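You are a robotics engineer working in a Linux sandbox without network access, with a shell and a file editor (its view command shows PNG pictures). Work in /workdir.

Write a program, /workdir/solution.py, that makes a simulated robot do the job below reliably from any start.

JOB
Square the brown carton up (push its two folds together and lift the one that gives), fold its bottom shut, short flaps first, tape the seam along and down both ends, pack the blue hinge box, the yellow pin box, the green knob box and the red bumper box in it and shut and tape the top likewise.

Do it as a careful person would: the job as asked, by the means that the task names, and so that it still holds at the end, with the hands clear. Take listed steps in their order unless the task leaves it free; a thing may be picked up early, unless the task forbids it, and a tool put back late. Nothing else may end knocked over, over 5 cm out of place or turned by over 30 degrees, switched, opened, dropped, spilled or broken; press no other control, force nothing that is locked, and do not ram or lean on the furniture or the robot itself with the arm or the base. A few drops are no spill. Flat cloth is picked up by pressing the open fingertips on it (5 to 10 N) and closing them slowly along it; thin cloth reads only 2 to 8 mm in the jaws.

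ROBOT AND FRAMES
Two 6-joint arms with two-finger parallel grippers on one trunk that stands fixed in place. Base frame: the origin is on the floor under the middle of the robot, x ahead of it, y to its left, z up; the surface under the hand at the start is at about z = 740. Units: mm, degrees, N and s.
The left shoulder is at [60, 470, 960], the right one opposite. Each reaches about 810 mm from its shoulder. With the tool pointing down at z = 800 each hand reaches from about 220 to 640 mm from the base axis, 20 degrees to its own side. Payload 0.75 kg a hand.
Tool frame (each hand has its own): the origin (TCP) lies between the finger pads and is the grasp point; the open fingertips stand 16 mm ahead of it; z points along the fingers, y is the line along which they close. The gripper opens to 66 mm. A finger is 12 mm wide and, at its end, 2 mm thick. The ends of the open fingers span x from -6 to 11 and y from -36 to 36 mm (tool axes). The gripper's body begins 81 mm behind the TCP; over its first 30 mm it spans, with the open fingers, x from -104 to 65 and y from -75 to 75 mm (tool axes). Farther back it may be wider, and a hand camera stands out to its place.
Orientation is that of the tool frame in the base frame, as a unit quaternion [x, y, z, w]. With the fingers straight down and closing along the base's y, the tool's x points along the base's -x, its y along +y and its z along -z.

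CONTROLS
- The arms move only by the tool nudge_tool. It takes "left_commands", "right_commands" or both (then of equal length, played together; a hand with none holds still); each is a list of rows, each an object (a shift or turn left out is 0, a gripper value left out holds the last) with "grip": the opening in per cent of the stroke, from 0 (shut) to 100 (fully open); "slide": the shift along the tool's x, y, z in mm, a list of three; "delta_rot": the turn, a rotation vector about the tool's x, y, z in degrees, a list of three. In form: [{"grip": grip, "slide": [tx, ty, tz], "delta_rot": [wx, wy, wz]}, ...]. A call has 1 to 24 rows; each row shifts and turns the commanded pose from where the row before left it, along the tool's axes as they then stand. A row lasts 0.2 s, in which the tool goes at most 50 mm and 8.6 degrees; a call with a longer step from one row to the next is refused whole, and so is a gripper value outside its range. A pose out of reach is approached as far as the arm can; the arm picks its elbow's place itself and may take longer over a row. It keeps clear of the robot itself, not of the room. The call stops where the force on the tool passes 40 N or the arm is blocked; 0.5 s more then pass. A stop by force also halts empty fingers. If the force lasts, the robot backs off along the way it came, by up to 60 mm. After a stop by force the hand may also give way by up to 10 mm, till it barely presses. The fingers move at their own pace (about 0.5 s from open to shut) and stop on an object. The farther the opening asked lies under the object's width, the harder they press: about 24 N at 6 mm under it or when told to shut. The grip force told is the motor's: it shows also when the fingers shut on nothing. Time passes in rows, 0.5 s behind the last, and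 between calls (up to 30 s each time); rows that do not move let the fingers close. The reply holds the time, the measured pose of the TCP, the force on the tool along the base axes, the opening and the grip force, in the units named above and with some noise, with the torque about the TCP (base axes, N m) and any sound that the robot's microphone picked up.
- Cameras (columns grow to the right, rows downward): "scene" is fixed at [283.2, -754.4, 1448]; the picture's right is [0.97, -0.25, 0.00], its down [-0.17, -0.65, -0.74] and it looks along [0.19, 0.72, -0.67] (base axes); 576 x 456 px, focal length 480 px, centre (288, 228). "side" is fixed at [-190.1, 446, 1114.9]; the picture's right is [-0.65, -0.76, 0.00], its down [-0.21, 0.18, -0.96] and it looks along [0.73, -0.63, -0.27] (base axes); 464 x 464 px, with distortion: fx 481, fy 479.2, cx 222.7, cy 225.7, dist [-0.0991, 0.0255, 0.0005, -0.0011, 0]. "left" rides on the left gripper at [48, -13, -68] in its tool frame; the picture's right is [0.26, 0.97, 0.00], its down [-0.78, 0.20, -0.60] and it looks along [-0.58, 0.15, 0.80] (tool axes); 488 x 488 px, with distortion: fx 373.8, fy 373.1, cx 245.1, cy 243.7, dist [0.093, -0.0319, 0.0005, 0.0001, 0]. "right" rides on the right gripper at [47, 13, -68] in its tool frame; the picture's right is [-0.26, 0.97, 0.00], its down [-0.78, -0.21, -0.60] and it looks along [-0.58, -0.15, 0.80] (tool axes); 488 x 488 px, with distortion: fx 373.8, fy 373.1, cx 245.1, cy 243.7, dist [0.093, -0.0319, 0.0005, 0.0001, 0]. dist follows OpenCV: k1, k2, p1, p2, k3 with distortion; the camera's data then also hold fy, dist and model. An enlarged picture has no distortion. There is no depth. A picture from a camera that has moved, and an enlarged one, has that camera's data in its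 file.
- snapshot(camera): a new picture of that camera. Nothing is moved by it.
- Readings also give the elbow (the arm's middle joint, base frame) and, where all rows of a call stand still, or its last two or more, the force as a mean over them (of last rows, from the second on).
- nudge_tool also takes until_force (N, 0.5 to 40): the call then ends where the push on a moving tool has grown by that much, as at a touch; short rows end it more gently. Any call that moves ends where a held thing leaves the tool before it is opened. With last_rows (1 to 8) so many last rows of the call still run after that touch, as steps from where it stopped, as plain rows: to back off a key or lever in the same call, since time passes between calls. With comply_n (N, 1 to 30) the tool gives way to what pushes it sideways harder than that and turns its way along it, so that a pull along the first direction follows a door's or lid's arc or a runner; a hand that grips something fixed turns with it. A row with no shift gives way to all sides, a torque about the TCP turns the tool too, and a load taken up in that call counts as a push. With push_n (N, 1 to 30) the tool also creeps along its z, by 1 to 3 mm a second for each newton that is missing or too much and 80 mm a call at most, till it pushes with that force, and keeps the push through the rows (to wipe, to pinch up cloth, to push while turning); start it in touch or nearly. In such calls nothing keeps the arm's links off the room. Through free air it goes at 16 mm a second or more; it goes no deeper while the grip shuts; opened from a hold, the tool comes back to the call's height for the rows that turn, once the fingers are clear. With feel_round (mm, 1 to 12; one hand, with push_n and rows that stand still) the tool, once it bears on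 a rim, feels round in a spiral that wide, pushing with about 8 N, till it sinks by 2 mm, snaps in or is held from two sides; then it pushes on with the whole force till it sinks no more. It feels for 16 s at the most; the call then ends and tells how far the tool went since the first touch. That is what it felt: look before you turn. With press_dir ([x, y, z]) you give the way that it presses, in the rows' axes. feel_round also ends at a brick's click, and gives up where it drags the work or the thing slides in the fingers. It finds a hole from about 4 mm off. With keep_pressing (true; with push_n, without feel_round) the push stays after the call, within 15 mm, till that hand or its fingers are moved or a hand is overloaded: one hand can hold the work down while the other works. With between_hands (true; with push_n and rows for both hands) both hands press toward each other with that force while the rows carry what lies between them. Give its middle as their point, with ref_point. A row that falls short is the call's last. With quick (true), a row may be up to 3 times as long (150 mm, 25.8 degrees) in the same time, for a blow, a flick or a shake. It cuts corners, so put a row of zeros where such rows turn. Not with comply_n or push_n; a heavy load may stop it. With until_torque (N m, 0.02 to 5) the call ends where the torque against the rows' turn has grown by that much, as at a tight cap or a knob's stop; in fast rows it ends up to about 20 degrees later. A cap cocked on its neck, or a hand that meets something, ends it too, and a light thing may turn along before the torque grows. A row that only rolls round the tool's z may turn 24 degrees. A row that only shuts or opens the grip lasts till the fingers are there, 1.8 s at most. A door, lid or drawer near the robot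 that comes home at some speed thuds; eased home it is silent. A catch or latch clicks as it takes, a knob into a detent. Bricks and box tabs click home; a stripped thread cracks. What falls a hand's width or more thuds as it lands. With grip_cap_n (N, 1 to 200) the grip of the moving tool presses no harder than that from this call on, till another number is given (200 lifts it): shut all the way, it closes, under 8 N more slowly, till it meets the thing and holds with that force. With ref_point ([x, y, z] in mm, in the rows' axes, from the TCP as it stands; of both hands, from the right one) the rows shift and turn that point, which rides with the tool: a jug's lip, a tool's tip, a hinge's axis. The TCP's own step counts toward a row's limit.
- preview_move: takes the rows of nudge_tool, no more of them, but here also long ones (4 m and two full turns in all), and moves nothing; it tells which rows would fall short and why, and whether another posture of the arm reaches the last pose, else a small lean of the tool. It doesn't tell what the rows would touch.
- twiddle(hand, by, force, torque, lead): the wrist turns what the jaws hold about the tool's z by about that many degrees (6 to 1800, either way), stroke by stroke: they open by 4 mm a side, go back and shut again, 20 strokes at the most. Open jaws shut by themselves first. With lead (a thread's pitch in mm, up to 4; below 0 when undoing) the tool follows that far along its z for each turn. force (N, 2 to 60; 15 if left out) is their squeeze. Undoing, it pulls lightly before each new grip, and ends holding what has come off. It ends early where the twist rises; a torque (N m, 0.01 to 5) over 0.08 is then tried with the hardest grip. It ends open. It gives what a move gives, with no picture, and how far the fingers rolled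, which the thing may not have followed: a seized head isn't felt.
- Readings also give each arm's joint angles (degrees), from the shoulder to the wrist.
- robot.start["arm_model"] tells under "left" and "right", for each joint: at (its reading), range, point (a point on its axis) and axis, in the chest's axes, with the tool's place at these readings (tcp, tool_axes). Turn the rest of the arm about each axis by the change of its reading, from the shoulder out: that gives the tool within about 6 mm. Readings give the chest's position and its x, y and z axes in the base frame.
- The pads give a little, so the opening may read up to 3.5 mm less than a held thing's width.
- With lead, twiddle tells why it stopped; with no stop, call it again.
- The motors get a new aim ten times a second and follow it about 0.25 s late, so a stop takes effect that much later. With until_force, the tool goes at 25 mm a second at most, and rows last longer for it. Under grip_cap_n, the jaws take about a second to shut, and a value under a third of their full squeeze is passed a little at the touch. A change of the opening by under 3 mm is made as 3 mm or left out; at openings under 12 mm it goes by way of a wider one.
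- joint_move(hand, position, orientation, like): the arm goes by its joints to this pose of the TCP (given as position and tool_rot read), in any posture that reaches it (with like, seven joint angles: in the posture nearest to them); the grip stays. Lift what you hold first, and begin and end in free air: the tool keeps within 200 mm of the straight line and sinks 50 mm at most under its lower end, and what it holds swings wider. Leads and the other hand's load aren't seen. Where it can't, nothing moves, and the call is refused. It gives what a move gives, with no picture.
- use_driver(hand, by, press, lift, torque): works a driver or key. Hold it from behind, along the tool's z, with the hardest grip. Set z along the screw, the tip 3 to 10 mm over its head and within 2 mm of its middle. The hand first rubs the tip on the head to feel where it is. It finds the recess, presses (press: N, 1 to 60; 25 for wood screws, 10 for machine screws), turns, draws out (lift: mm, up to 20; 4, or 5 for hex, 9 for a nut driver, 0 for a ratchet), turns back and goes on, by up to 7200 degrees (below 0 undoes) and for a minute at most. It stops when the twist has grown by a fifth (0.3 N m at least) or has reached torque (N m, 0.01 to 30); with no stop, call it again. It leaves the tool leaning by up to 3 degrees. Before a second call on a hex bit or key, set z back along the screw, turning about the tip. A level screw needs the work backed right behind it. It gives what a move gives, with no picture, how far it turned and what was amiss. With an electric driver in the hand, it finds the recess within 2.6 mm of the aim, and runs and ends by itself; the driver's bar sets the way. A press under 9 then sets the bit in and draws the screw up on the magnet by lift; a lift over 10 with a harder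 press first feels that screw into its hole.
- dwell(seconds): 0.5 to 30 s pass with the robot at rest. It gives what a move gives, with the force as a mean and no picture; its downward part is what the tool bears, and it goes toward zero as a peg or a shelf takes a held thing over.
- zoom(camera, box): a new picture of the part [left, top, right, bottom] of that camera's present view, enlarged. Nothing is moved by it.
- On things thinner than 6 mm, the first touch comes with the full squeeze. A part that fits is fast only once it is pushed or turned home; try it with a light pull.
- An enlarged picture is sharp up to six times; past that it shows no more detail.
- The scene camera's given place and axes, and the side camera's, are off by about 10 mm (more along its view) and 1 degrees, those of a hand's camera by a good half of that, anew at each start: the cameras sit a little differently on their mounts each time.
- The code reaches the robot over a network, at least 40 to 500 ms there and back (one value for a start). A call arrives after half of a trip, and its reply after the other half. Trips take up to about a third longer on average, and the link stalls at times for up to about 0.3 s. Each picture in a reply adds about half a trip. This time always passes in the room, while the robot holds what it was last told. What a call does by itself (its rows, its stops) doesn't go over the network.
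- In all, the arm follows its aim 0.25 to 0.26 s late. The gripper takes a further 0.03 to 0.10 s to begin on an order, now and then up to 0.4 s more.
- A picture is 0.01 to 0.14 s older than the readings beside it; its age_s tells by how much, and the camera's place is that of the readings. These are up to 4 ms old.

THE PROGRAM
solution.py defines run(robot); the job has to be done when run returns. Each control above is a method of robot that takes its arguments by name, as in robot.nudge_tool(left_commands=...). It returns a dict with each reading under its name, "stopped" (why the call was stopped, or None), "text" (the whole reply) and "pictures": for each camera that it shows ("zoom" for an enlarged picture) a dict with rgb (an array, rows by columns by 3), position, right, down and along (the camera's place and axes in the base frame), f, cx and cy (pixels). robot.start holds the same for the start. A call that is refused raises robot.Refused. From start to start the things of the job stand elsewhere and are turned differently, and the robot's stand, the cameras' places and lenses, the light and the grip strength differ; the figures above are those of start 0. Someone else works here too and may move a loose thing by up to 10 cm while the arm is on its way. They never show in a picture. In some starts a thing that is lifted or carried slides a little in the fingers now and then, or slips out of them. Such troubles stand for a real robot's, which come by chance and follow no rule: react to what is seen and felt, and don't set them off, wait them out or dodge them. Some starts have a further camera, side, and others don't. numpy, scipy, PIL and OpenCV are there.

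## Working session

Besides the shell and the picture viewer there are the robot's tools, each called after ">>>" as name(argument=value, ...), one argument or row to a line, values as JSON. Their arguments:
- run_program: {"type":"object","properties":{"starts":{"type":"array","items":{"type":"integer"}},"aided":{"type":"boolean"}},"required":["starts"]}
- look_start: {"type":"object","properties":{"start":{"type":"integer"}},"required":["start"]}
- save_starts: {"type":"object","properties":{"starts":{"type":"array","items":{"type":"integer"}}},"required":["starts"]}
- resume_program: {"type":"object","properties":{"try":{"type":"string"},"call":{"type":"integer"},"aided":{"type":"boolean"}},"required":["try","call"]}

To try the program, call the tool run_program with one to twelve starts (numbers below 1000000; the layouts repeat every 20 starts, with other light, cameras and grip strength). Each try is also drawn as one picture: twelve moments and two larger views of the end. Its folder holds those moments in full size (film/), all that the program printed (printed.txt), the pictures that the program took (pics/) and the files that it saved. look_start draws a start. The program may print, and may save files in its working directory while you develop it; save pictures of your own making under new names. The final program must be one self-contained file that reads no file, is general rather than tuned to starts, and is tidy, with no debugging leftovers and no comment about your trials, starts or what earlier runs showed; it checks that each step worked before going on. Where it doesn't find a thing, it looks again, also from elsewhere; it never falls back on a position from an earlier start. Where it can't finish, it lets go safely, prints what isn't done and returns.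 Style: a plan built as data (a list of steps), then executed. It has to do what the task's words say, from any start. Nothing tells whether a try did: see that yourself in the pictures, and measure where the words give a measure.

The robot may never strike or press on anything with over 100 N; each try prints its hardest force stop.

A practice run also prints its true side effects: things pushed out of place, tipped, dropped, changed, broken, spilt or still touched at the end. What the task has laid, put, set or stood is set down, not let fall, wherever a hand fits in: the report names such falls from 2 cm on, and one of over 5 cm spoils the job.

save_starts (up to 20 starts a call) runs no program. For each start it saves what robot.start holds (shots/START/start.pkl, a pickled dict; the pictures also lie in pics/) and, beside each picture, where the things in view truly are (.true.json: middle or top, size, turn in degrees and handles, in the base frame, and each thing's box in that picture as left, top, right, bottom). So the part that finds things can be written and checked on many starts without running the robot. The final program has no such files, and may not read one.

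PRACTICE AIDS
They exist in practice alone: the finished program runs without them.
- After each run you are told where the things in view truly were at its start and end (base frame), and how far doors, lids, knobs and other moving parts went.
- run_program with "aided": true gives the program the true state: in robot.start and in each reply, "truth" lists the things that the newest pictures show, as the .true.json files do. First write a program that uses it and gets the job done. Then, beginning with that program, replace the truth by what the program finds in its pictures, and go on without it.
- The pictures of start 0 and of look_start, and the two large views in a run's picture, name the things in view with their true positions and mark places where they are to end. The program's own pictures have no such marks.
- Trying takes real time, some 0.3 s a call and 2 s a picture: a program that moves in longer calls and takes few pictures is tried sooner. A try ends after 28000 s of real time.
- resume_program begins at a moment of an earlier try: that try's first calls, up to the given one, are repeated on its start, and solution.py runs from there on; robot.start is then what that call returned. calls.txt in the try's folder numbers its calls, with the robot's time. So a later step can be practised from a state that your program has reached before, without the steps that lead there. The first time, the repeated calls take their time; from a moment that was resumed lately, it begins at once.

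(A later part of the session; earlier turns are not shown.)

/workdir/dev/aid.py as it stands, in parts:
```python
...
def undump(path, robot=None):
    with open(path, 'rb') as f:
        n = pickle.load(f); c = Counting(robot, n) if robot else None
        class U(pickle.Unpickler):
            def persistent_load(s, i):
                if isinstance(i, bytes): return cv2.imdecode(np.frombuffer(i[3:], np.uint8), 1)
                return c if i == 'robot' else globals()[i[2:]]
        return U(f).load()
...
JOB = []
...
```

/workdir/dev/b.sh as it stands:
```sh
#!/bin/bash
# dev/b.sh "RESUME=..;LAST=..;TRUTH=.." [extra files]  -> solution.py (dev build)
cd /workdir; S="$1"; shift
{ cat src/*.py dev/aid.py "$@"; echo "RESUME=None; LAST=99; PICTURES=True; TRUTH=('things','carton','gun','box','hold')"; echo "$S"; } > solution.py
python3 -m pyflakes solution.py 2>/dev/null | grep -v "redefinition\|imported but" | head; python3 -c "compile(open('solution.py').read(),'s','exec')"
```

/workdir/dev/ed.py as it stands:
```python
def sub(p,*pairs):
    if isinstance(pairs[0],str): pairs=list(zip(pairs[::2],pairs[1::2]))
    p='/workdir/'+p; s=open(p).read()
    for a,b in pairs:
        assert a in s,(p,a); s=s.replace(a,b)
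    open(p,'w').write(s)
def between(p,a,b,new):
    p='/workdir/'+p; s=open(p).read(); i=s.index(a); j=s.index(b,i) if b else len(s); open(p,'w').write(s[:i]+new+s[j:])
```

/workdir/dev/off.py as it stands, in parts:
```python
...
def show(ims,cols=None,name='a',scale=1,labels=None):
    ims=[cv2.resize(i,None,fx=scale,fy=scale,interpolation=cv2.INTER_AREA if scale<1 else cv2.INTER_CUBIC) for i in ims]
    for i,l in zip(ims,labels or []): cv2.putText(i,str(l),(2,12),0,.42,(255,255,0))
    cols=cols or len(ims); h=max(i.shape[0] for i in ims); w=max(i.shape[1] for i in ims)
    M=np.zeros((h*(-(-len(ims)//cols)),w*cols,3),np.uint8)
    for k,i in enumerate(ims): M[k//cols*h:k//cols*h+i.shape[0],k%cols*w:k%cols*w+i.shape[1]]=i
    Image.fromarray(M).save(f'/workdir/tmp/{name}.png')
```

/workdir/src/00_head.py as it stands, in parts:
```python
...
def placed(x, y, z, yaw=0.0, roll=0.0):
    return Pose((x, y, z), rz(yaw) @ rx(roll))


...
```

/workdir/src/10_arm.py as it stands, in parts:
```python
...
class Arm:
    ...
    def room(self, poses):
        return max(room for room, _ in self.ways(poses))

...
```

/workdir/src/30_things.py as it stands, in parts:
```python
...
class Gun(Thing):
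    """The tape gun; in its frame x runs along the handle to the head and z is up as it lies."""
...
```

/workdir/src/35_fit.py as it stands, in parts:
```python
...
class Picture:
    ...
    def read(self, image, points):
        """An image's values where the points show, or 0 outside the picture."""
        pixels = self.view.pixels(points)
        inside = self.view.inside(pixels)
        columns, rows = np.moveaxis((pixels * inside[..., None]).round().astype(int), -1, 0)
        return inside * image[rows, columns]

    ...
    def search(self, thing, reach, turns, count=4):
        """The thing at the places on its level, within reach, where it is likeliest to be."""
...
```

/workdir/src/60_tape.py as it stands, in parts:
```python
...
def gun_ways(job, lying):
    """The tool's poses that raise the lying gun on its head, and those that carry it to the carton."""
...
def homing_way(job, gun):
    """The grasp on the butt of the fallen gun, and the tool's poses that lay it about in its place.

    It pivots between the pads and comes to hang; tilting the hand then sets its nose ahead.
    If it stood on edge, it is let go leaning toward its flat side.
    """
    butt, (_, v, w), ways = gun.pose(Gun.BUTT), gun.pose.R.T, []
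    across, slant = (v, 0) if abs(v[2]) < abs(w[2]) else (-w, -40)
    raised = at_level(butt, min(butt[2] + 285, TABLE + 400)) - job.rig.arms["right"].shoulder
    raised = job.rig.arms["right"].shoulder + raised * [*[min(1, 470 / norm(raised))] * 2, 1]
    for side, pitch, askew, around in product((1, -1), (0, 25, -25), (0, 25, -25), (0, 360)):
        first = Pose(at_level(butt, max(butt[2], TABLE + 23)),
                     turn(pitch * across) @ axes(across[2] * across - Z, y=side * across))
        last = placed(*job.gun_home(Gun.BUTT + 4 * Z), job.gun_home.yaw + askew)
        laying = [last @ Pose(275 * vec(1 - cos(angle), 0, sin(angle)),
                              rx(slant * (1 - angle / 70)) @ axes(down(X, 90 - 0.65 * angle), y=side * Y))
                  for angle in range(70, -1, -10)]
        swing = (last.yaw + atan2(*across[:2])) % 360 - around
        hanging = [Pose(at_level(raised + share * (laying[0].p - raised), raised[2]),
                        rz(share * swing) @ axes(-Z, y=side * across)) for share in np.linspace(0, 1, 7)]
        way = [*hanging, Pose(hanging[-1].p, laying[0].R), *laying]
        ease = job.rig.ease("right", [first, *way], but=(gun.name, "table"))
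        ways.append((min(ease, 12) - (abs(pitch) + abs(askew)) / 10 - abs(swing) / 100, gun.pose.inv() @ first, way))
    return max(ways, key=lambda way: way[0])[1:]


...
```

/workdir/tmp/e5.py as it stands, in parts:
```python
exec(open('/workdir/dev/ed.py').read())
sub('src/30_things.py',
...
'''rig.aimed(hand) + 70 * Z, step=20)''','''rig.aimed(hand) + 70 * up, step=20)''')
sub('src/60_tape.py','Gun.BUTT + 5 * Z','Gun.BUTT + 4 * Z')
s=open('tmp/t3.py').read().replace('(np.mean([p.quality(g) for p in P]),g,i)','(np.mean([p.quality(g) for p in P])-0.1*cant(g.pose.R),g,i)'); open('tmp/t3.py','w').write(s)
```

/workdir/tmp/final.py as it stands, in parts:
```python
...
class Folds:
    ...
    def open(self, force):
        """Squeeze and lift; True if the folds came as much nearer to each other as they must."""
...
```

```bash
cd /workdir && cat src/10_arm.py
```

```text
# ---------------------------------------------------------------- the robot

class Arm:
    """Kinematics of one arm, with the corrections that calibration finds.

    Joint angles are kept in the right arm's sense; the left arm mirrors them.
    """
    UPPER = vec(59.55, 0, 300)
    FORE, HAND = 300.0, 199.7
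    LOW = vec(-175, -104, 2, -175, -105, -175)
    HIGH = vec(175, 70, 178, 175, 126, 175)
    STIFFNESS = vec(1350, 4500, 3800, 800, 1600, 250)   # N mm for each degree
    BODY = np.array([(0, -48, -89, 34), (0, 0, -89, 34), (0, 48, -89, 34), (46, -14, -80, 25), (46, 14, -80, 25),
                     (-74, 0, -140, 36), (0, 0, -130, 45), (0, 0, -170, 38)])   # balls: x, y, z, radius
    FRICTION = vec(0.26, 0.6, 0.43, 0.17, 0.13, 0.32)   # degrees that a joint stops short

    offset = np.zeros(3)   # of the arm's true place from the one that its readings go by

    def __init__(self, name, start):
        self.name = name
        self.mirror = vec(-1, 1, 1, -1, 1, -1) if name == "left" else np.ones(6)
        self.shoulder = vec(*start["arm_model"][name]["point"][1]) + np.round(start["chest position"])
        self.zero = np.zeros(6)
        self.mount = Pose()
        self.given_camera = self.read_pose(start).inv() @ picture_pose(start["pictures"][name])

    def read_pose(self, reply):
        return Pose(reply[self.name + "_position"] + self.offset,
                    Rotation.from_quat(reply[self.name + "_tool_rot"]).as_matrix())

    def read_joints(self, reply):
        coarse = np.delete(reply[self.name + "_joint angles"], 2) * self.mirror
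        fine = self.joints(self.read_pose(reply), coarse)
        return coarse if fine is None or np.abs(fine - coarse).max() > 1 else fine

    def links(self, q):
        """Elbow, wrist and tool pose at these joint angles."""
        upper = rz(q[0]) @ ry(q[1])
        fore = upper @ ry(q[2])
        elbow = self.shoulder + upper @ self.UPPER
        wrist = elbow + self.FORE * fore[:, 2]
        R = fore @ rz(q[3]) @ ry(q[4]) @ rz(q[5])
        return elbow, wrist, Pose(wrist + self.HAND * R[:, 2], R)

    def tool(self, q):
        return self.links(q)[2]

    def balls(self, postures, width, held):
        """Centres (for each posture) and radii of balls that fill the arm, its hand and what it holds."""
        q = np.atleast_2d(postures)
        upper = Rotation.from_euler("ZY", q[:, :2], degrees=True)
        fore = Rotation.from_euler("ZY", np.c_[q[:, 0], q[:, 1] + q[:, 2]], degrees=True)
        R = (fore * Rotation.from_euler("ZYZ", q[:, 3:], degrees=True)).as_matrix()
        elbow = self.shoulder + upper.apply(self.UPPER)
        wrist = elbow + fore.apply(self.FORE * Z)
        fingers = [(3, s * (width / 2 + 1 + 0.22 * d), 16 - d, 5 + 0.3 * d) for s in (1, -1) for d in (5, 22, 45, 70)]
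        own = np.vstack([fingers, self.BODY, *held])
        hand = wrist[:, None] + np.einsum("nij,mj->nmi", R, own[:, :3] + self.HAND * Z)
        forearm = np.linspace(wrist, elbow, 7, axis=1)
        return np.concatenate([hand, forearm], 1), np.r_[own[:, 3], [36] * 7]

    def give(self, q, force, at=None):
        """How far the soft joints have to be aimed past q to exert a force, at the TCP or at a point."""
        elbow, wrist, tool = self.links(q)
        across = rz(q[0]) @ Y
        fore = rz(q[0]) @ ry(q[1] + q[2])
        shafts = [Z, across, across, fore[:, 2], fore @ rz(q[3]) @ Y, tool.R[:, 2]]
        levers = (tool.p if at is None else at) - np.array([self.shoulder] * 2 + [elbow] + [wrist] * 3)
        return (np.cross(shafts, levers) @ force) / self.STIFFNESS

    def sag(self, q):
        """How far the joints have to be aimed past q to carry the arm itself."""
        elbow, _, tool = self.links(q)
        return self.give(q, 12 * Z, elbow) * (0, 1, 0, 0, 0, 0) + self.give(q, 6.2 * Z, tool.back(120).p)

    def joints(self, pose, near=None):
        """Joint angles that give this tool pose, or None if it is too far."""
        w = pose.p - self.HAND * pose.R[:, 2] - self.shoulder
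        r, d, a = np.hypot(w[0], w[1]), norm(w), norm(self.UPPER)
        c = (a * a + d * d - self.FORE ** 2) / (2 * a * d)
        if abs(c) > 1:
            return None
        upper = atan2(r, w[2]) - np.degrees(np.arccos(c))
        fore = atan2(r - a * sin(upper), w[2] - a * cos(upper)) % 360
        waist, lift = atan2(w[1], w[0]), upper - atan2(self.UPPER[0], self.UPPER[2])
        M = (rz(waist) @ ry(fore)).T @ pose.R
        bend = np.degrees(np.arccos(np.clip(M[2, 2], -1, 1)))
        both = [vec(waist, lift, fore - lift, atan2(s * M[1, 2], s * M[0, 2]), s * bend,
                    atan2(s * M[2, 1], -s * M[2, 0])) for s in (1, -1)]
        if near is None:
            return both[0]
        return near + min((wrap(q - near) for q in both), key=lambda dq: np.abs(dq).sum())

    def ways(self, poses):
        """For both postures of the wrist: the margin left on a way through these poses, and the first angles.

        A straight wrist counts as a limit, too.
        """
        first = self.joints(poses[0])
        if first is None:
            return [(-99.0, None)]
        ways = []
        for start in (wrap(first), wrap(first * (1, 1, 1, 1, -1, 1) + (0, 0, 0, 180, 0, 180))):
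            q, room = start, self.margin(start)
            for a, b in zip(poses, poses[1:]):
                for share in np.linspace(0, 1, 2 + int(a.gap(b)[1] / 8 + a.gap(b)[0] / 50))[1:]:
                    q = self.joints(a.toward(b, share), q)
                    room = min(room, self.margin(q), 99 if q is None else abs(q[4]))
            ways.append((room, start))
        return ways

    def room(self, poses):
        return max(room for room, _ in self.ways(poses))

    def posture(self, poses, near):
        """Joint angles for the first of these poses from which the arm can go through them all."""
        ways = [(min(room, 8) - np.abs(q - near).sum() / 200, q) for room, q in self.ways(poses) if room > 1.5]
        if not ways:
            raise Failed(f"the {self.name} hand cannot reach {poses[0].p.round()}")
        return max(ways, key=lambda way: way[0])[1]

    def margin(self, q):
        """Degrees left to the nearest limit of a joint's reading, or to its stop, for true joint angles."""
        if q is None:
            return -99.0
        return min((q - self.LOW - np.maximum(self.zero, -4)).min(), (self.HIGH + np.minimum(self.zero, 4) - q).min())

    @property
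    def camera(self):
        """The hand camera's true pose in the tool frame."""
        return self.mount @ self.given_camera


def picture_pose(picture):
    R = np.column_stack([picture["right"], picture["down"], picture["along"]])
    return Pose(picture["position"], Rotation.from_matrix(R).as_matrix())


class View:
    """A picture together with the pose and the lens of its camera."""

    def __init__(self, picture, camera):
        self.camera = camera
        self.rgb = picture["rgb"]
        self.given = self.pose = picture_pose(picture)
        self.focal = vec(picture["f"], picture.get("fy", picture["f"]))
        self.centre = vec(picture["cx"], picture["cy"])
        self.dist = np.array(picture.get("dist", np.zeros(5)), float)
        self.joints = None   # as read, of the camera's arm
        self.robot = None    # centres and radii of balls that fill what shows of the robot

    def pixels(self, points, pose=None):
        """Where points show; those behind or far beside the camera land far outside."""
        local = (pose or self.pose).inv()(points)
        xy = local[..., :2] / np.maximum(local[..., 2:], 1e-3)
        r2 = np.minimum((xy ** 2).sum(-1, keepdims=True), 1.5)
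        xy = xy * (1 + self.dist[0] * r2 + self.dist[1] * r2 ** 2)
        return np.clip(xy * self.focal + self.centre - 0.5, -1e4, 1e4)

    def local_rays(self, pixels):
        xy = seen = (np.asarray(pixels, float) + 0.5 - self.centre) / self.focal
        for _ in range(6):
            r2 = (xy ** 2).sum(-1, keepdims=True)
            xy = seen / (1 + self.dist[0] * r2 + self.dist[1] * r2 ** 2)
        return unit(np.concatenate([xy, np.ones_like(xy[..., :1])], -1))

    def inside(self, pixels, border=3):
        size = vec(*self.rgb.shape[1::-1])
        return ((pixels >= border) & (pixels <= size - 1 - border)).all(-1)


class Rig:
    """Moves the two arms in true (calibrated) coordinates and takes their pictures.

    The joints are soft, so each command is aimed off by what friction, sag and
    the wanted force will take away.
    """
    STROKE = 66.0
    sounds = ""
    PARKED = {"left": vec(-15, -25, 115, 0, 85, -15), "right": vec(15, -25, 115, 0, 85, 15)}

    def __init__(self, robot):
        self.robot = robot
        self.reply = robot.start
        self.arms = {h: Arm(h, robot.start) for h in HANDS}
        self.sent, self.aim, self.push, self.trend, self.trim, self.load = {}, {}, {}, {}, {}, {}
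        self.held = {hand: [] for hand in HANDS}   # balls in the tool frame
        self.point = {hand: np.zeros(3) for hand in HANDS}   # where in the tool frame forces act
        self.blocks = {}                           # the things to keep clear of, by name
        self.adrift = set()                        # the hands whose command is only guessed
        for hand in HANDS:
            self.load[hand] = (0.0, np.zeros(3))
            self.take_over(hand)

    def take_over(self, hand):
        """Go on from the measured pose, since the robot has not followed all that was sent."""
        self.adrift.add(hand)
        self.sent[hand] = self.arms[hand].read_pose(self.reply)
        self.aim[hand] = self.arms[hand].read_joints(self.reply)
        self.push[hand], self.trend[hand], self.trim[hand] = np.zeros(3), np.zeros(6), np.zeros(6)

    def shift(self, by):
        """The arms have turned out to stand this far from where they were taken to."""
        for hand, arm in self.arms.items():
            arm.shoulder, arm.offset, self.sent[hand] = arm.shoulder + by, arm.offset + by, self.sent[hand] + by

    def joints(self, hand):
        return self.arms[hand].read_joints(self.reply) + self.arms[hand].zero

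    def pose(self, hand):
        return self.arms[hand].tool(self.joints(hand))

    def aimed(self, hand):
        return self.arms[hand].tool(self.aim[hand] + self.arms[hand].zero).pushing(self.push[hand])

    def width(self, hand):
        return self.reply[hand + "_gripper_width"]

    def call(self, control, **arguments):
        try:
            self.reply = getattr(self.robot, control)(**arguments)
        except self.robot.Refused as why:
            raise Refused(why) from why
        self.sounds += str(self.reply.get("heard", ""))
        if self.reply["stopped"]:   # both arms go slack, also one that stood still
            for hand in HANDS:
                self.take_over(hand)

    def heard(self):
        """The sounds since this was last asked."""
        sounds, self.sounds = self.sounds, ""
        return sounds

    def wait(self, seconds=0.5):
        self.call("dwell", seconds=seconds)

    def grip(self, hand, width, **options):
        """Set the opening in mm; returns the opening that the fingers came to."""
        rows = [{"grip": float(np.clip(100 * width / self.STROKE, 0, 100))}]
        self.call("nudge_tool", **{hand + "_commands": rows}, **options)
        return self.width(hand)

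    def command(self, hand, q, force):
        """The pose to send so that the arm comes to these true joint angles."""
        arm, (weight, middle) = self.arms[hand], self.load[hand]
        read = q - arm.zero
        self.trend[hand] = np.clip(self.trend[hand] + (read - self.aim[hand]) / 0.2, -1, 1)
        self.aim[hand], self.push[hand] = read, force
        past = (arm.FRICTION * self.trend[hand] + self.trim[hand] + arm.sag(q)
                + arm.give(q, force, arm.tool(q)(self.point[hand])) + arm.give(q, weight * Z, arm.tool(q)(middle)))
        return arm.tool(np.clip(read + past, arm.LOW + 0.5, arm.HIGH - 0.5))

    def play(self, tracks):
        """Run equally long lists of (true joint angles, force)."""
        rows = {h: [] for h in tracks}
        for points in zip(*tracks.values()):
            goals = {h: self.command(h, *point) for h, point in zip(tracks, points)}
            count = max(1, int(np.ceil(max(np.divide(self.sent[h].gap(goals[h]), (48, 8.3)).max() for h in goals))))
            for hand, goal in goals.items():
                for left in range(count, 0, -1):
                    pose = self.sent[hand].toward(goal, 1 / left)
                    step, self.sent[hand] = self.sent[hand].inv() @ pose, pose
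                    rows[hand].append({"slide": step.p.tolist(), "delta_rot": turn_of(step.R).tolist()})
        for first in range(0, len(rows[hand]), 24):
            self.call("nudge_tool", **{h + "_commands": r[first:first + 24] for h, r in rows.items()})
            if self.reply["stopped"]:
                raise Stopped(self.reply["stopped"])
            if "out of reach" in self.reply["text"]:
                for hand in tracks:
                    self.take_over(hand)
                    self.anchor(hand)
                raise OutOfReach("the arm cannot follow its way")

    def tracks(self, paths, step=35.0, swing=7.0):
        """Joint angles and forces along straight lines through equally many poses for each hand."""
        here = {h: self.aimed(h) for h in paths}
        tracks = {h: [(self.aim[h] + self.arms[h].zero, None)] for h in paths}
        for goals in zip(*paths.values()):
            gaps = np.array([(*here[h].gap(goal), norm(goal.force - here[h].force)) for h, goal in zip(paths, goals)])
            done, stride = 0.0, 1 / max(1, np.ceil((gaps / (step, swing, step)).max()))
            while done < 0.9999:
                for share in np.minimum(1, done + stride / 2 ** np.arange(6)):
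                    poses = {h: here[h].toward(goal, share) for h, goal in zip(paths, goals)}
                    joints = {h: self.arms[h].joints(poses[h], tracks[h][-1][0]) for h in paths}
                    for hand, q in joints.items():
                        if self.arms[hand].margin(q) < 1.5:
                            raise Failed(f"the {hand} hand cannot reach {poses[hand].p.round()}")
                    if all(np.abs(q - tracks[h][-1][0]).max() < 11 for h, q in joints.items()):
                        break
                for hand in paths:
                    tracks[hand].append((joints[hand], poses[hand].force))
                done = share
            here = dict(zip(paths, goals))
        return {h: track[1:] for h, track in tracks.items()}

    def move_both(self, paths, step=35.0, swing=7.0):
        self.play(self.tracks(paths, step, swing))

    def move(self, hand, *poses, **pace):
        self.move_both({hand: poses}, **pace)

    def swing(self, goals, step=38.0):
        """Go to these true joint angles (a set for each hand), straight in joint space."""
        starts = {h: self.aim[h] + self.arms[h].zero for h in goals}
        count = 1
        for hand, goal in goals.items():
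            self.trim[hand] = np.zeros(6)
            poses = [self.arms[hand].tool(q) for q in np.linspace(starts[hand], goal, 13)]
            gaps = np.array([a.gap(b) for a, b in zip(poses, poses[1:])])
            count = max(count, int(np.ceil(12 * (gaps / (step, step / 5)).max())))
        self.play({h: [(q, np.zeros(3)) for q in np.linspace(starts[h], goal, count + 1)[1:]]
                   for h, goal in goals.items()})

    def solids(self, but=()):
        return [solid for name, thing in self.blocks.items() if name not in but for solid in thing.solids()]

    def balls(self, hand):
        centres, radii = self.arms[hand].balls(self.joints(hand), self.width(hand), self.held[hand])
        return centres[0], radii

    def clearance(self, hand, postures, but=()):
        """For each posture, how near the arm comes to a block or to the other arm."""
        centres, radii = self.arms[hand].balls(postures, self.width(hand), self.held[hand])
        theirs, sizes = self.balls(OTHER[hand])
        gaps = [(cdist(centres.reshape(-1, 3), theirs) - sizes).min(1).reshape(len(centres), -1)]
        for pose, half in self.solids(but):
            beyond = np.abs(pose.inv()(centres)) - half
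            gaps.append(np.linalg.norm(np.maximum(beyond, 0), axis=-1) + np.minimum(beyond.max(-1), 0))
        return (np.min(gaps, 0) - radii).min(1)

    def route(self, hand, goal, room=30.0):
        """Postures to swing through so that the arm gets to the goal clear of everything."""
        arm, weights = self.arms[hand], vec(7, 7, 5, 2.5, 3.5, 1.5)
        ends = np.array([self.aim[hand] + arm.zero, goal])
        near = self.clearance(hand, ends) - 2

        def length(*postures):
            return np.linalg.norm(np.diff(postures, axis=0) * weights, axis=1).sum()

        def free(a, b):
            postures = np.linspace(a, b, 2 + int(length(a, b) / 15))
            away = np.linalg.norm((postures[:, None] - ends) * weights, axis=-1)
            return (self.clearance(hand, postures) >= np.minimum(room, (near + 0.12 * away).min(1))).all()

        if free(*ends):
            return [goal]
        random, reached, routes = np.random.default_rng(0), ([], []), []
        for i in range(900):
            middle = ends[0] + random.uniform() * (ends[1] - ends[0])
            via = np.clip(middle + random.normal(size=6) * (50 + i / 3) / weights,
                          arm.LOW + arm.zero + 5, arm.HIGH + arm.zero - 5)
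            linked = [free(end, via) for end in ends]
            if all(linked):
                routes.append([via, goal])
            elif any(linked):
                side = linked.index(True)
                reached[side].append(via)
                for other in sorted(reached[1 - side], key=lambda q: length(q, via))[:2]:
                    if free(via, other):
                        routes.append([other, via, goal] if side else [via, other, goal])
            if len(routes) >= 12:
                break
        if not routes:
            raise Failed(f"the {hand} arm finds no free way")
        return min(routes, key=lambda vias: length(ends[0], *vias))

    def ease(self, hand, poses, but=()):
        """The least of the degrees left to the joints on a way, and the millimetres of room where it starts."""
        return max(room if q is None else min(room, self.clearance(hand, q, but)[0])
                   for room, q in self.arms[hand].ways(poses))

    def travel(self, hand, *poses, step=38.0):
        """Go through free air to the first of these poses, in a posture that suits them all."""
        self.go(hand, self.arms[hand].posture(poses, self.joints(hand)), step)

    def go(self, hand, goal, step=38.0):
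        for q in self.route(hand, goal):
            try:
                self.swing({hand: q}, step)
            except OutOfReach:   # rows cannot always lead the wrist through its straight posture
                self.jump(hand, q)
        shift, twist = self.pose(hand).gap(self.aimed(hand))
        if shift > 18 or twist > 6 or np.abs(self.joints(hand) - goal).max() > 30:
            self.jump(hand, goal)
        elif hand in self.adrift or shift > 8 or twist > 2:
            with suppress(Refused):
                self.jump(hand, goal)

    def back_off(self, hand):
        """Draw the empty hand back, the way that leaves it the most room."""
        pose = self.aimed(hand)
        ways = [pose.back(60), pose + 60 * Z, pose.back(30) + 30 * Z]
        joints = [self.arms[hand].joints(way, self.joints(hand)) for way in ways]
        rooms = [self.clearance(hand, q)[0] if self.arms[hand].margin(q) > 3 else -np.inf for q in joints]
        with suppress(Failed):
            self.move(hand, ways[np.argmax(rooms)], step=12)

    def parked(self, hand):
        return norm(self.joints(hand) - self.PARKED[hand]) < 10

    def park(self, *hands):
        for hand in hands:
            self.go(hand, self.PARKED[hand])

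    def jump(self, hand, q):
        """Let the robot find its own way to these true joint angles; the command is then known exactly."""
        arm = self.arms[hand]
        aim = np.clip(q - arm.zero + arm.sag(q), arm.LOW + 0.5, arm.HIGH - 0.5)
        pose = arm.tool(aim)
        self.call("joint_move", hand=hand, position=(pose.p - arm.offset).tolist(),
                  orientation=Rotation.from_matrix(pose.R).as_quat().tolist(),
                  like=np.insert(aim * arm.mirror, 2, 0).tolist())
        self.take_over(hand)
        if not self.reply["stopped"]:
            self.sent[hand], self.aim[hand] = pose, q - arm.zero
            self.adrift.discard(hand)

    def anchor(self, hand):
        """If a hand's command is only guessed, set it to where the hand is."""
        if hand in self.adrift:
            with suppress(Refused):
                self.jump(hand, self.joints(hand))

    def settle(self, hands, within=1.0, tries=4):
        """In free air, aim off by what the joints still fall short."""
        for _ in range(tries):
            off = [h for h in hands if max(self.pose(h).gap(self.aimed(h))) > within]
            if not off:
                return
            for hand in off:
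                miss = self.aim[hand] - self.arms[hand].read_joints(self.reply)
                self.trim[hand] = self.trim[hand] + 0.8 * miss
                self.trend[hand] = np.clip(self.trend[hand] + miss / 0.4, -1, 1)
            self.move_both({h: [self.aimed(h)] for h in off})

    def look(self, hand):
        view = View(self.robot.snapshot(camera=hand)["pictures"][hand], hand)
        arm = self.arms[hand]
        view.joints = arm.read_joints(self.reply)
        view.robot = [np.concatenate([own[:8], other]) for own, other in zip(self.balls(hand), self.balls(OTHER[hand]))]
        view.pose = self.true_camera(view, arm.zero, arm.mount)
        return view

    def true_camera(self, view, zero, mount):
        arm = self.arms[view.camera]
        return arm.tool(view.joints + zero) @ mount @ arm.tool(view.joints).inv() @ (view.given + arm.offset)
```

```bash
cd /workdir && ls runs/111_start374/pics | sed -n 1,400p | grep -n "^4[4-9]\|^50" | tr '\n' ' '; cat > /tmp/c.py <<'E'
exec(open('/workdir/dev/off.py').read())
fs=['438_tape','443_glance','451_noter','457_loose','463_loose','487_loose','490_tape','499_glance']
ims=[]
for f in fs:
    d=undump(f'/workdir/runs/111_start374/see_{f}.pk'); ims.append(d['view'].rgb)
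show(ims,4,scale=.65,labels=fs)
E
python3 /tmp/c.py
```

```text
51:440_right.json 52:440_right.png 53:443_right.json 54:443_right.png 55:446_right.json 56:446_right.png 57:452_right.json 58:452_right.png 59:457_right.json 60:457_right.png 61:460_right.json 62:460_right.png 63:463_right.json 64:463_right.png 65:475_right.json 66:475_right.png 67:479_right.json 68:479_right.png 69:482_right.json 70:482_right.png 71:485_right.json 72:485_right.png 73:488_right.json 74:488_right.png 75:493_right.json 76:493_right.png 77:502_right.json 78:502_right.png 79:508_right.json 80:508_right.png 
```

View /workdir/tmp/a.png

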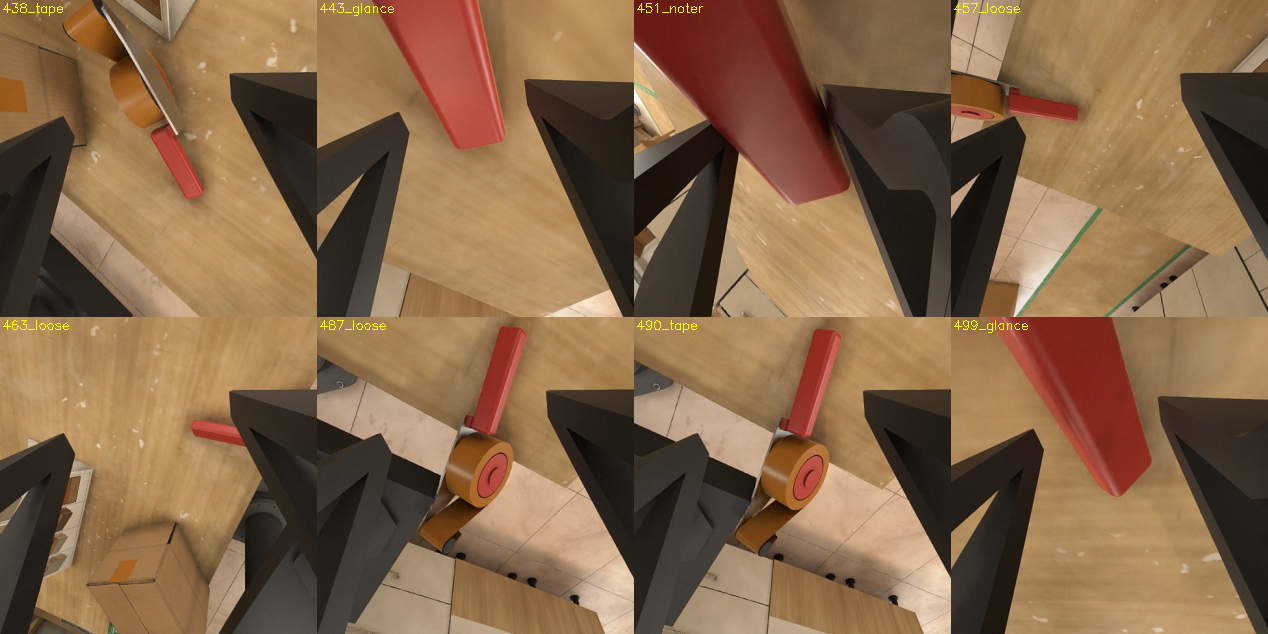

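```bash
cd /workdir && cat > tmp/e6.py <<'E'
exec(open('dev/ed.py').read())
sub('src/60_tape.py','else (-w, -40)','else (w, 40)')
E
python3 tmp/e6.py; cat tmp/t1.py; time python3 tmp/t1.py
```

```text
exec(open('/workdir/dev/off.py').read())
job,_=undump('/workdir/runs/104_start374/11.ck'); JOB[:]=[job]; rig=job.rig; rig.held['right']=[]
from multiprocessing import Pool
def f(a):
    x,y,z,roll,pitch=a; out=[]
    for yaw in range(0,360,45):
        g=LooseGun(Pose((x,y,z),rz(yaw)@ry(pitch)@rx(roll)))
        grasp,way=homing_way(job,g)
        out.append(int(rig.ease('right',[g.pose@grasp,*way],but=('tape gun','table'))))
    return a,out
with Pool(4) as p:
    for r in p.map(f,[(x,y,z,roll,pitch) for x,y in [(370,-608),(500,-480),(520,-650),(620,-500)] for z,roll,pitch in ((769,0,0),(769,180,-4),(792,-90,-20),(782,90,-7))]+[(385,-220,958,0,0),(385,-220,958,180,0)]): print(*r)
(370, -608, 769, 0, 0) [26, 26, 26, 13, 16, 26, 26, 26]
(370, -608, 769, 180, -4) [16, 27, 27, 27, 27, 27, 27, 27]
(370, -608, 792, -90, -20) [26, 26, 26, 12, 16, 26, 26, 26]
(370, -608, 782, 90, -7) [16, 29, 29, 29, 29, 29, 29, 26]
(500, -480, 769, 0, 0) [26, 26, 26, 19, 16, 23, 13, 26]
(500, -480, 769, 180, -4) [16, 27, 27, 22, 15, 13, 16, 26]
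(500, -480, 792, -90, -20) [26, 26, 26, 21, 12, 22, 21, 26]
(500, -480, 782, 90, -7) [16, 29, 29, 21, 16, 21, 16, 29]
(520, -650, 769, 0, 0) [26, 26, 14, 16, 16, 19, 26, 26]
(520, -650, 769, 180, -4) [16, 27, 19, 21, 19, 13, 27, 27]
(520, -650, 792, -90, -20) [26, 26, 17, 15, 16, 17, 26, 26]
(520, -650, 782, 90, -7) [16, 29, 18, 20, 20, 16, 29, 26]
(620, -500, 769, 0, 0) [26, 24, 7, 2, -29, -27, -9, 26]
(620, -500, 769, 180, -4) [16, 27, 13, 9, 0, -28, -35, 26]
(620, -500, 792, -90, -20) [26, 26, 8, 6, -17, -27, -18, 26]
(620, -500, 782, 90, -7) [16, 26, 9, 7, -11, -29, -26, 27]
(385, -220, 958, 0, 0) [1, 11, 9, 11, 9, 10, -36, -25]
(385, -220, 958, 180, 0) [-12, 11, 11, 11, 11, 11, -17, -14]
real	0m54.615s
user	1m39.181s
sys	0m0.107s
```

```bash
cd /workdir && dev/b.sh "RESUME='104_start374/11';DROPS=[('w',16),('w',12),('w',17),('w',13),None];PATCH='adopt(job, robot)'" tmp/p6.py
```

```text
(no output)
```

>>> resume_program(
  try="111_start374",
  call=418,
  aided=true,
)

```text
start 374: the program ran to its end; ended at 1077 s after 172 calls; force stops 0; side effects: spares carton back bottom is still touched; spares carton front bottom is still touched; picture: runs/112_start374/film.png
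truly, at the start (base frame, mm): brown carton middle [449.0, -124.0, 742.0], turned -100.0 degrees; blue hinge box middle [388.0, 191.0, 769.0], turned -88.0 degrees; brown carton inside top [405.0, -116.0, 828.0], turned -100.0 degrees; yellow pin box middle [392.0, 77.0, 764.0], turned -88.0 degrees; green knob box middle [478.0, 194.0, 769.0], turned -88.0 degrees; red bumper box middle [482.0, 79.0, 761.0], turned -88.0 degrees; spares board middle [435.0, 138.0, 744.0], turned -88.0 degrees; brown carton left bottom flap middle [367.0, -74.0, 749.0], turned to 0.0 degrees (shut 90.0, open 0.0); brown carton front bottom flap middle [357.0, -107.0, 742.0], turned to 0.0 degrees (shut 90.0, open 0.0); brown carton back bottom flap middle [327.0, -275.0, 752.0], turned to 0.0 degrees (shut 90.0, open 0.0); brown carton left wall middle [456.0, -90.0, 749.0], turned to 2.0 degrees (shut 90.0, open 0.0); brown carton back wall middle [419.0, -291.0, 752.0], turned to 178.0 degrees (shut 90.0, open 0.0); brown carton left top flap middle [544.0, -106.0, 749.0], turned to 0.0 degrees (shut 90.0, open 0.0); brown carton front top flap middle [542.0, -141.0, 742.0], turned to 0.0 degrees (shut 90.0, open 0.0); brown carton back top flap middle [511.0, -308.0, 752.0], turned to 0.0 degrees (shut 90.0, open 0.0)
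truly, at the end (base frame, mm): brown carton middle [313.0, -240.0, 876.0], turned -52.0 degrees; blue hinge box middle [388.0, 191.0, 769.0], turned -88.0 degrees; brown carton inside top [382.0, -187.0, 921.0], turned -52.0 degrees; yellow pin box middle [392.0, 77.0, 764.0], turned -88.0 degrees; green knob box middle [478.0, 194.0, 769.0], turned -88.0 degrees; red bumper box middle [482.0, 79.0, 761.0], turned -88.0 degrees; brown carton left bottom flap middle [335.0, -128.0, 923.0], turned to 90.0 degrees (shut 90.0, open 0.0); brown carton front bottom flap middle [348.0, -214.0, 927.0], turned to 90.3 degrees (shut 90.0, open 0.0); brown carton back bottom flap middle [420.0, -164.0, 927.0], turned to 90.3 degrees (shut 90.0, open 0.0); brown carton left wall middle [309.0, -93.0, 876.0], turned to 88.4 degrees (shut 90.0, open 0.0); brown carton back wall middle [454.0, -138.0, 876.0], turned to 91.6 degrees (shut 90.0, open 0.0); brown carton right bottom flap middle [433.0, -251.0, 923.0], turned to 90.0 degrees (shut 90.0, open 0.0); brown carton left top flap middle [309.0, -93.0, 787.0], turned to 0.0 degrees (shut 90.0, open 0.0); brown carton front top flap middle [315.0, -240.0, 783.0], turned to 1.8 degrees (shut 90.0, open 0.0); brown carton right wall middle [458.0, -286.0, 876.0], turned to 88.4 degrees (shut 90.0, open 0.0); brown carton back top flap middle [453.0, -139.0, 783.0], turned to 1.8 degrees (shut 90.0, open 0.0)
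truly, parts that move: brown carton left bottom flap turns from 90 (shut) to 0 (open) degrees: 0 at the start, 0 to 90 on the way, 90 at the end; brown carton front bottom flap turns from 90 (shut) to 0 (open) degrees: 0 at the start, 0 to 90.3 on the way, 90.3 at the end; brown carton back bottom flap turns from 90 (shut) to 0 (open) degrees: 0 at the start, 0 to 90.3 on the way, 90.3 at the end; brown carton left wall turns from 90 (shut) to 0 (open) degrees: 2 at the start, 2 to 88.5 on the way, 88.4 at the end; brown carton back wall turns from 90 (shut) to 0 (open) degrees: 178 at the start, 91.5 to 178 on the way, 91.6 at the end; brown carton left top flap turns from 90 (shut) to 0 (open) degrees: 0 at the start, 0 to 0 on the way, 0 at the end; brown carton front top flap turns from 90 (shut) to 0 (open) degrees: 0 at the start, 0 to 2.1 on the way, 1.8 at the end; brown carton back top flap turns from 90 (shut) to 0 (open) degrees: 0 at the start, 0 to 2 on the way, 1.8 at the end
FAILED #413 the right hand cannot reach [ 433. -619.  859.]
FAILED #422 the right hand cannot reach [ 434. -618.  859.]
FAILED #431 the right hand cannot reach [ 434. -618.  859.]
end 435 [384, -189, 876] yaw128 k2 u[90, 90, 90, 90]
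```

```bash
cd /workdir && sed 's/ Le\[[^|]*|.*$//' runs/112_start374/notes.txt | cut -c1-150
```

```text
#280 loose 0.22 0.26 [ 463.3 -441.3  791.9] [-0.7  0.7  0. ]
#283 loose 0.21 0.19 [ 463.6 -441.3  790.8] [-0.7  0.7  0. ]
true ?
FOUND [464,-441,791] u[69,63,36] w[-68,73,2]
#286 saw tape q0.20 at[465,-444,795] 42 moved[1,-2] -0
#296 glance tape True q0.23 moved[-7,-1,1] 0
#297 at the thing
#298 gripped 33.8
#302 laid
#315 loose 0.25 0.24 [ 491.2 -610.2  772.7] [-0.  0.  1.]
#318 loose 0.25 0.28 [ 491.  -609.9  772.6] [-0. -0.  1.]
true ?
FOUND [491,-610,773] u[98,-20,2] w[-2,-1,100]
#321 saw tape q0.33 at[490,-611,769] -11 moved[-1,-1] 0
#329 glance tape True q0.25 moved[1,0,2] -0 err[-6,-4,2] 0.1
#330 at the thing
#331 gripped 21.6
#333 hold[-39,-15,-2] phi44 tw0 roller[-539,108,-153]
#336 hold[-38,-15,-2] phi47 tw1 roller[-351,138,-163]
#339 hold[-39,-15,-2] phi47 tw1 roller[-215,11,-61]
IN HAND #339
   #340 heard thud
DROP ('w',16) #342 true ?
#356 loose 0.19 0.14 [ 618.3 -419.6  790. ] [-0.1 -1.  -0. ]
#359 loose 0.19 0.22 [ 620.8 -420.9  789.3] [-0.1 -1.   0. ]
true ?
FOUND [621,-421,789] u[-92,10,37] w[-10,-99,0]
#362 saw tape q0.23 at[621,-422,792] 174 moved[0,-1] 0
#370 glance tape True q0.25 moved[-2,0,5] 0
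#371 at the thing
#372 not gripped 0.0
   #373 text: ['right hand out of reach,approached as far as the arm can: row 1 (row 1: the arm is stretched; short by 0.0 mm and 3.0 degrees)']
#379 saw tape q0.24 at[622,-423,793] 174 moved[3,0] 0
#386 glance tape True q0.27 moved[0,3,0] -0
#387 at the thing
#388 gripped 33.5
#393 laid
#406 loose 0.25 0.26 [ 478.5 -620.3  772.3] [-0. -0.  1.]
#409 loose 0.25 0.28 [ 478.5 -620.3  773. ] [-0. -0.  1.]
true ?
FOUND [479,-620,773] u[92,-39,1] w[-2,-1,100]
#412 saw tape q0.33 at[478,-621,769] -22 moved[-1,-1] 0
FAILED #413 the right hand cannot reach [ 433. -619.  859.]
#421 saw tape q0.32 at[478,-620,769] -23 moved[1,1] -0
FAILED #422 the right hand cannot reach [ 434. -618.  859.]
#430 saw tape q0.32 at[479,-621,769] -23 moved[0,0] 0
FAILED #431 the right hand cannot reach [ 434. -618.  859.]
```

```bash
cd /workdir; grep -h "saw tape" runs/09[4-9]*/notes.txt runs/104*/notes.txt 2>/dev/null | awk '{print}' | grep -v "moved\[-\?[0-9],-\?[0-9]\]" | head -30
```

```text
#52 saw tape q0.26 at[467,-568,769] 17 err[-4,0,0] -1.0
#52 saw tape q0.28 at[476,-553,769] 10 err[6,-3,0] -0.5
#304 saw tape q0.32 at[552,-542,769] 16 moved[76,12] 5 err[6,-3,0] 0.6
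#52 saw tape q0.30 at[472,-593,769] 4 err[2,-1,0] 0.7
#52 saw tape q0.29 at[468,-556,769] 12 err[-5,-4,0] -0.2
#52 saw tape q0.29 at[470,-550,769] 10 err[0,0,0] 0.3
#52 saw tape q0.28 at[479,-552,769] 11 err[9,-2,0] 0.6
#383 saw tape q0.30 at[489,-556,769] 11 moved[10,-3] -0 err[10,-3,0] 0.9
#52 saw tape q0.29 at[475,-552,769] 10 err[5,-2,0] 0.0
#737 saw tape q0.30 at[485,-549,769] 12 moved[11,3] 1 err[4,-2,0] 0.5
#52 saw tape q0.30 at[469,-588,769] 0 err[2,-5,0] 0.4
#52 saw tape q0.26 at[470,-586,769] 0 err[3,-4,0] 0.2
#52 saw tape q0.27 at[487,-558,769] -0 err[10,2,0] -0.2
#306 saw tape q0.30 at[563,-555,769] 1 moved[77,3] 1 err[10,5,0] 1.2
#52 saw tape q0.29 at[468,-556,769] 12 err[-5,-4,0] -0.3
#305 saw tape q0.31 at[483,-563,769] 13 moved[15,-6] 0 err[-5,-4,0] -0.3
#52 saw tape q0.30 at[464,-576,769] 8 err[-6,-8,0] -0.2
#52 saw tape q0.30 at[482,-543,769] 4 err[0,-5,0] -0.3
#52 saw tape q0.30 at[468,-586,769] 1 err[1,-3,0] 0.5
#52 saw tape q0.26 at[485,-572,769] 8 err[-1,-6,0] -1.2
#52 saw tape q0.29 at[472,-547,769] -1 err[5,0,0] 1.5
#311 saw tape q0.32 at[482,-546,769] 0 moved[11,1] 1 err[3,1,0] 1.1
#52 saw tape q0.29 at[469,-569,769] 0 err[-6,-7,0] 0.3
#749 saw tape q0.31 at[470,-579,769] -1 moved[1,-10] -1 err[-8,-7,0] -0.2
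#52 saw tape q0.27 at[463,-539,769] 4 err[-4,-6,0] -0.3
```

```bash
cd /workdir && cat > /tmp/c.py <<'E'
exec(open('/workdir/dev/off.py').read())
job,_=undump('/workdir/runs/104_start374/11.ck'); JOB[:]=[job]; rig=job.rig; rig.held['right']=[]; job.hold=None
from multiprocessing import Pool
def f(a):
    yaw,x=a; out=[]
    for y in range(-690,-439,25):
        p=placed(x,y,769,yaw); g=p@Gun.GRASP
        out.append(int(rig.arms['right'].room([g+90*Z,g,*sum(gun_ways(job,p),[])])))
    return a,out
print(list(range(-690,-439,25)))
with Pool(2) as p:
    for r in p.map(f,[(yaw,x) for yaw in (-15,-3,8,20,35) for x in range(370,600,35)]): print(*r)
E
time python3 /tmp/c.py; grep -h "saw tape\|saw blue\|saw red\|saw green\|saw yellow\|saw brown\|saw carton" runs/*/notes.txt | python3 -c "
import sys,re
for l in sys.stdin:
    m=re.search(r'saw (\w+) q(\S+) at\[(.*?)\] (\S+) moved\[(-?\d+),(-?\d+)\] (\S+)',l)
    if m and m[1]=='tape' and abs(int(m[5]))+abs(int(m[6]))>40: print(l.strip()[:90])
" | sort | uniq | head -40
```

```text
[-690, -665, -640, -615, -590, -565, -540, -515, -490, -465, -440]
(-15, 370) [26, 26, 23, 19, 14, 6, -1, 1, 10, 12, 14]
(-15, 405) [26, 24, 22, 17, 10, 2, -4, 3, 11, 19, 20]
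(-15, 440) [23, 22, 20, 14, 7, 0, -2, 5, 12, 20, 25]
(-15, 475) [20, 19, 18, 11, 4, -7, 0, 7, 14, 22, 24]
(-15, 510) [18, 17, 15, 9, 1, -4, 3, 10, 17, 21, 23]
(-15, 545) [14, 14, 13, 7, -1, -1, 6, 13, 18, 20, 22]
(-15, 580) [11, 10, 10, 4, -5, 2, 11, 15, 16, 18, 19]
(-3, 370) [27, 27, 27, 24, 21, 17, 15, 12, 4, -4, 4]
(-3, 405) [27, 27, 27, 26, 26, 23, 19, 11, 2, -4, 3]
(-3, 440) [27, 27, 25, 26, 24, 22, 17, 9, 1, -4, 3]
(-3, 475) [27, 25, 25, 24, 22, 20, 16, 8, 1, -3, 3]
(-3, 510) [25, 24, 23, 22, 20, 19, 15, 8, 0, -3, 4]
(-3, 545) [23, 21, 20, 19, 18, 16, 15, 8, 0, -2, 5]
(-3, 580) [21, 19, 17, 16, 15, 14, 13, 8, 0, -1, 7]
(8, 370) [27, 27, 27, 27, 26, 23, 19, 16, 14, 12, 8]
(8, 405) [27, 27, 27, 27, 27, 27, 25, 22, 20, 16, 8]
(8, 440) [27, 27, 27, 27, 26, 26, 26, 24, 22, 16, 9]
(8, 475) [27, 27, 27, 27, 27, 25, 25, 23, 21, 17, 10]
(8, 510) [27, 27, 27, 27, 26, 25, 23, 22, 20, 18, 11]
(8, 545) [27, 27, 27, 26, 25, 23, 22, 20, 18, 16, 13]
(8, 580) [27, 27, 26, 24, 22, 21, 19, 17, 16, 15, 13]
(20, 370) [27, 27, 27, 27, 27, 27, 26, 23, 20, 17, 15]
(20, 405) [27, 27, 27, 27, 27, 27, 27, 27, 26, 23, 22]
(20, 440) [27, 27, 27, 27, 27, 27, 27, 26, 27, 25, 25]
(20, 475) [27, 27, 27, 27, 27, 27, 27, 27, 26, 25, 24]
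(20, 510) [27, 27, 27, 27, 27, 27, 27, 27, 26, 25, 23]
(20, 545) [27, 27, 27, 27, 27, 27, 27, 27, 26, 24, 22]
(20, 580) [24, 26, 27, 28, 28, 28, 27, 26, 24, 22, 20]
(35, 370) [26, 26, 26, 27, 27, 27, 27, 27, 27, 26, 23]
(35, 405) [26, 26, 26, 26, 27, 27, 27, 27, 27, 27, 27]
(35, 440) [26, 26, 26, 26, 27, 27, 27, 27, 27, 27, 27]
(35, 475) [26, 26, 26, 27, 27, 27, 27, 27, 27, 27, 27]
(35, 510) [24, 26, 27, 27, 27, 27, 27, 27, 27, 27, 27]
(35, 545) [21, 24, 26, 27, 27, 27, 27, 27, 27, 27, 28]
(35, 580) [17, 20, 22, 24, 26, 27, 27, 28, 28, 28, 28]
#239 saw tape q0.27 at[459,-613,769] 30 moved[12,-49] -10
#282 saw tape q0.27 at[522,-547,769] 18 moved[56,21] 0
#304 saw tape q0.32 at[552,-542,769] 16 moved[76,12] 5 err[6,-3,0] 0.6
#306 saw tape q0.30 at[563,-555,769] 1 moved[77,3] 1 err[10,5,0] 1.2
#502 saw tape q0.20 at[606,-522,804] 98 moved[10,49] 6
#542 saw tape q0.18 at[608,-481,805] 101 moved[7,37] 4
#667 saw tape q0.28 at[459,-585,769] 44 moved[15,-27] -10
#712 saw tape q0.30 at[535,-544,769] 13 moved[67,13] 1
#715 saw tape q0.28 at[531,-543,769] 19 moved[65,25] 1
real	0m29.486s
user	0m46.041s
sys	0m0.335s
```

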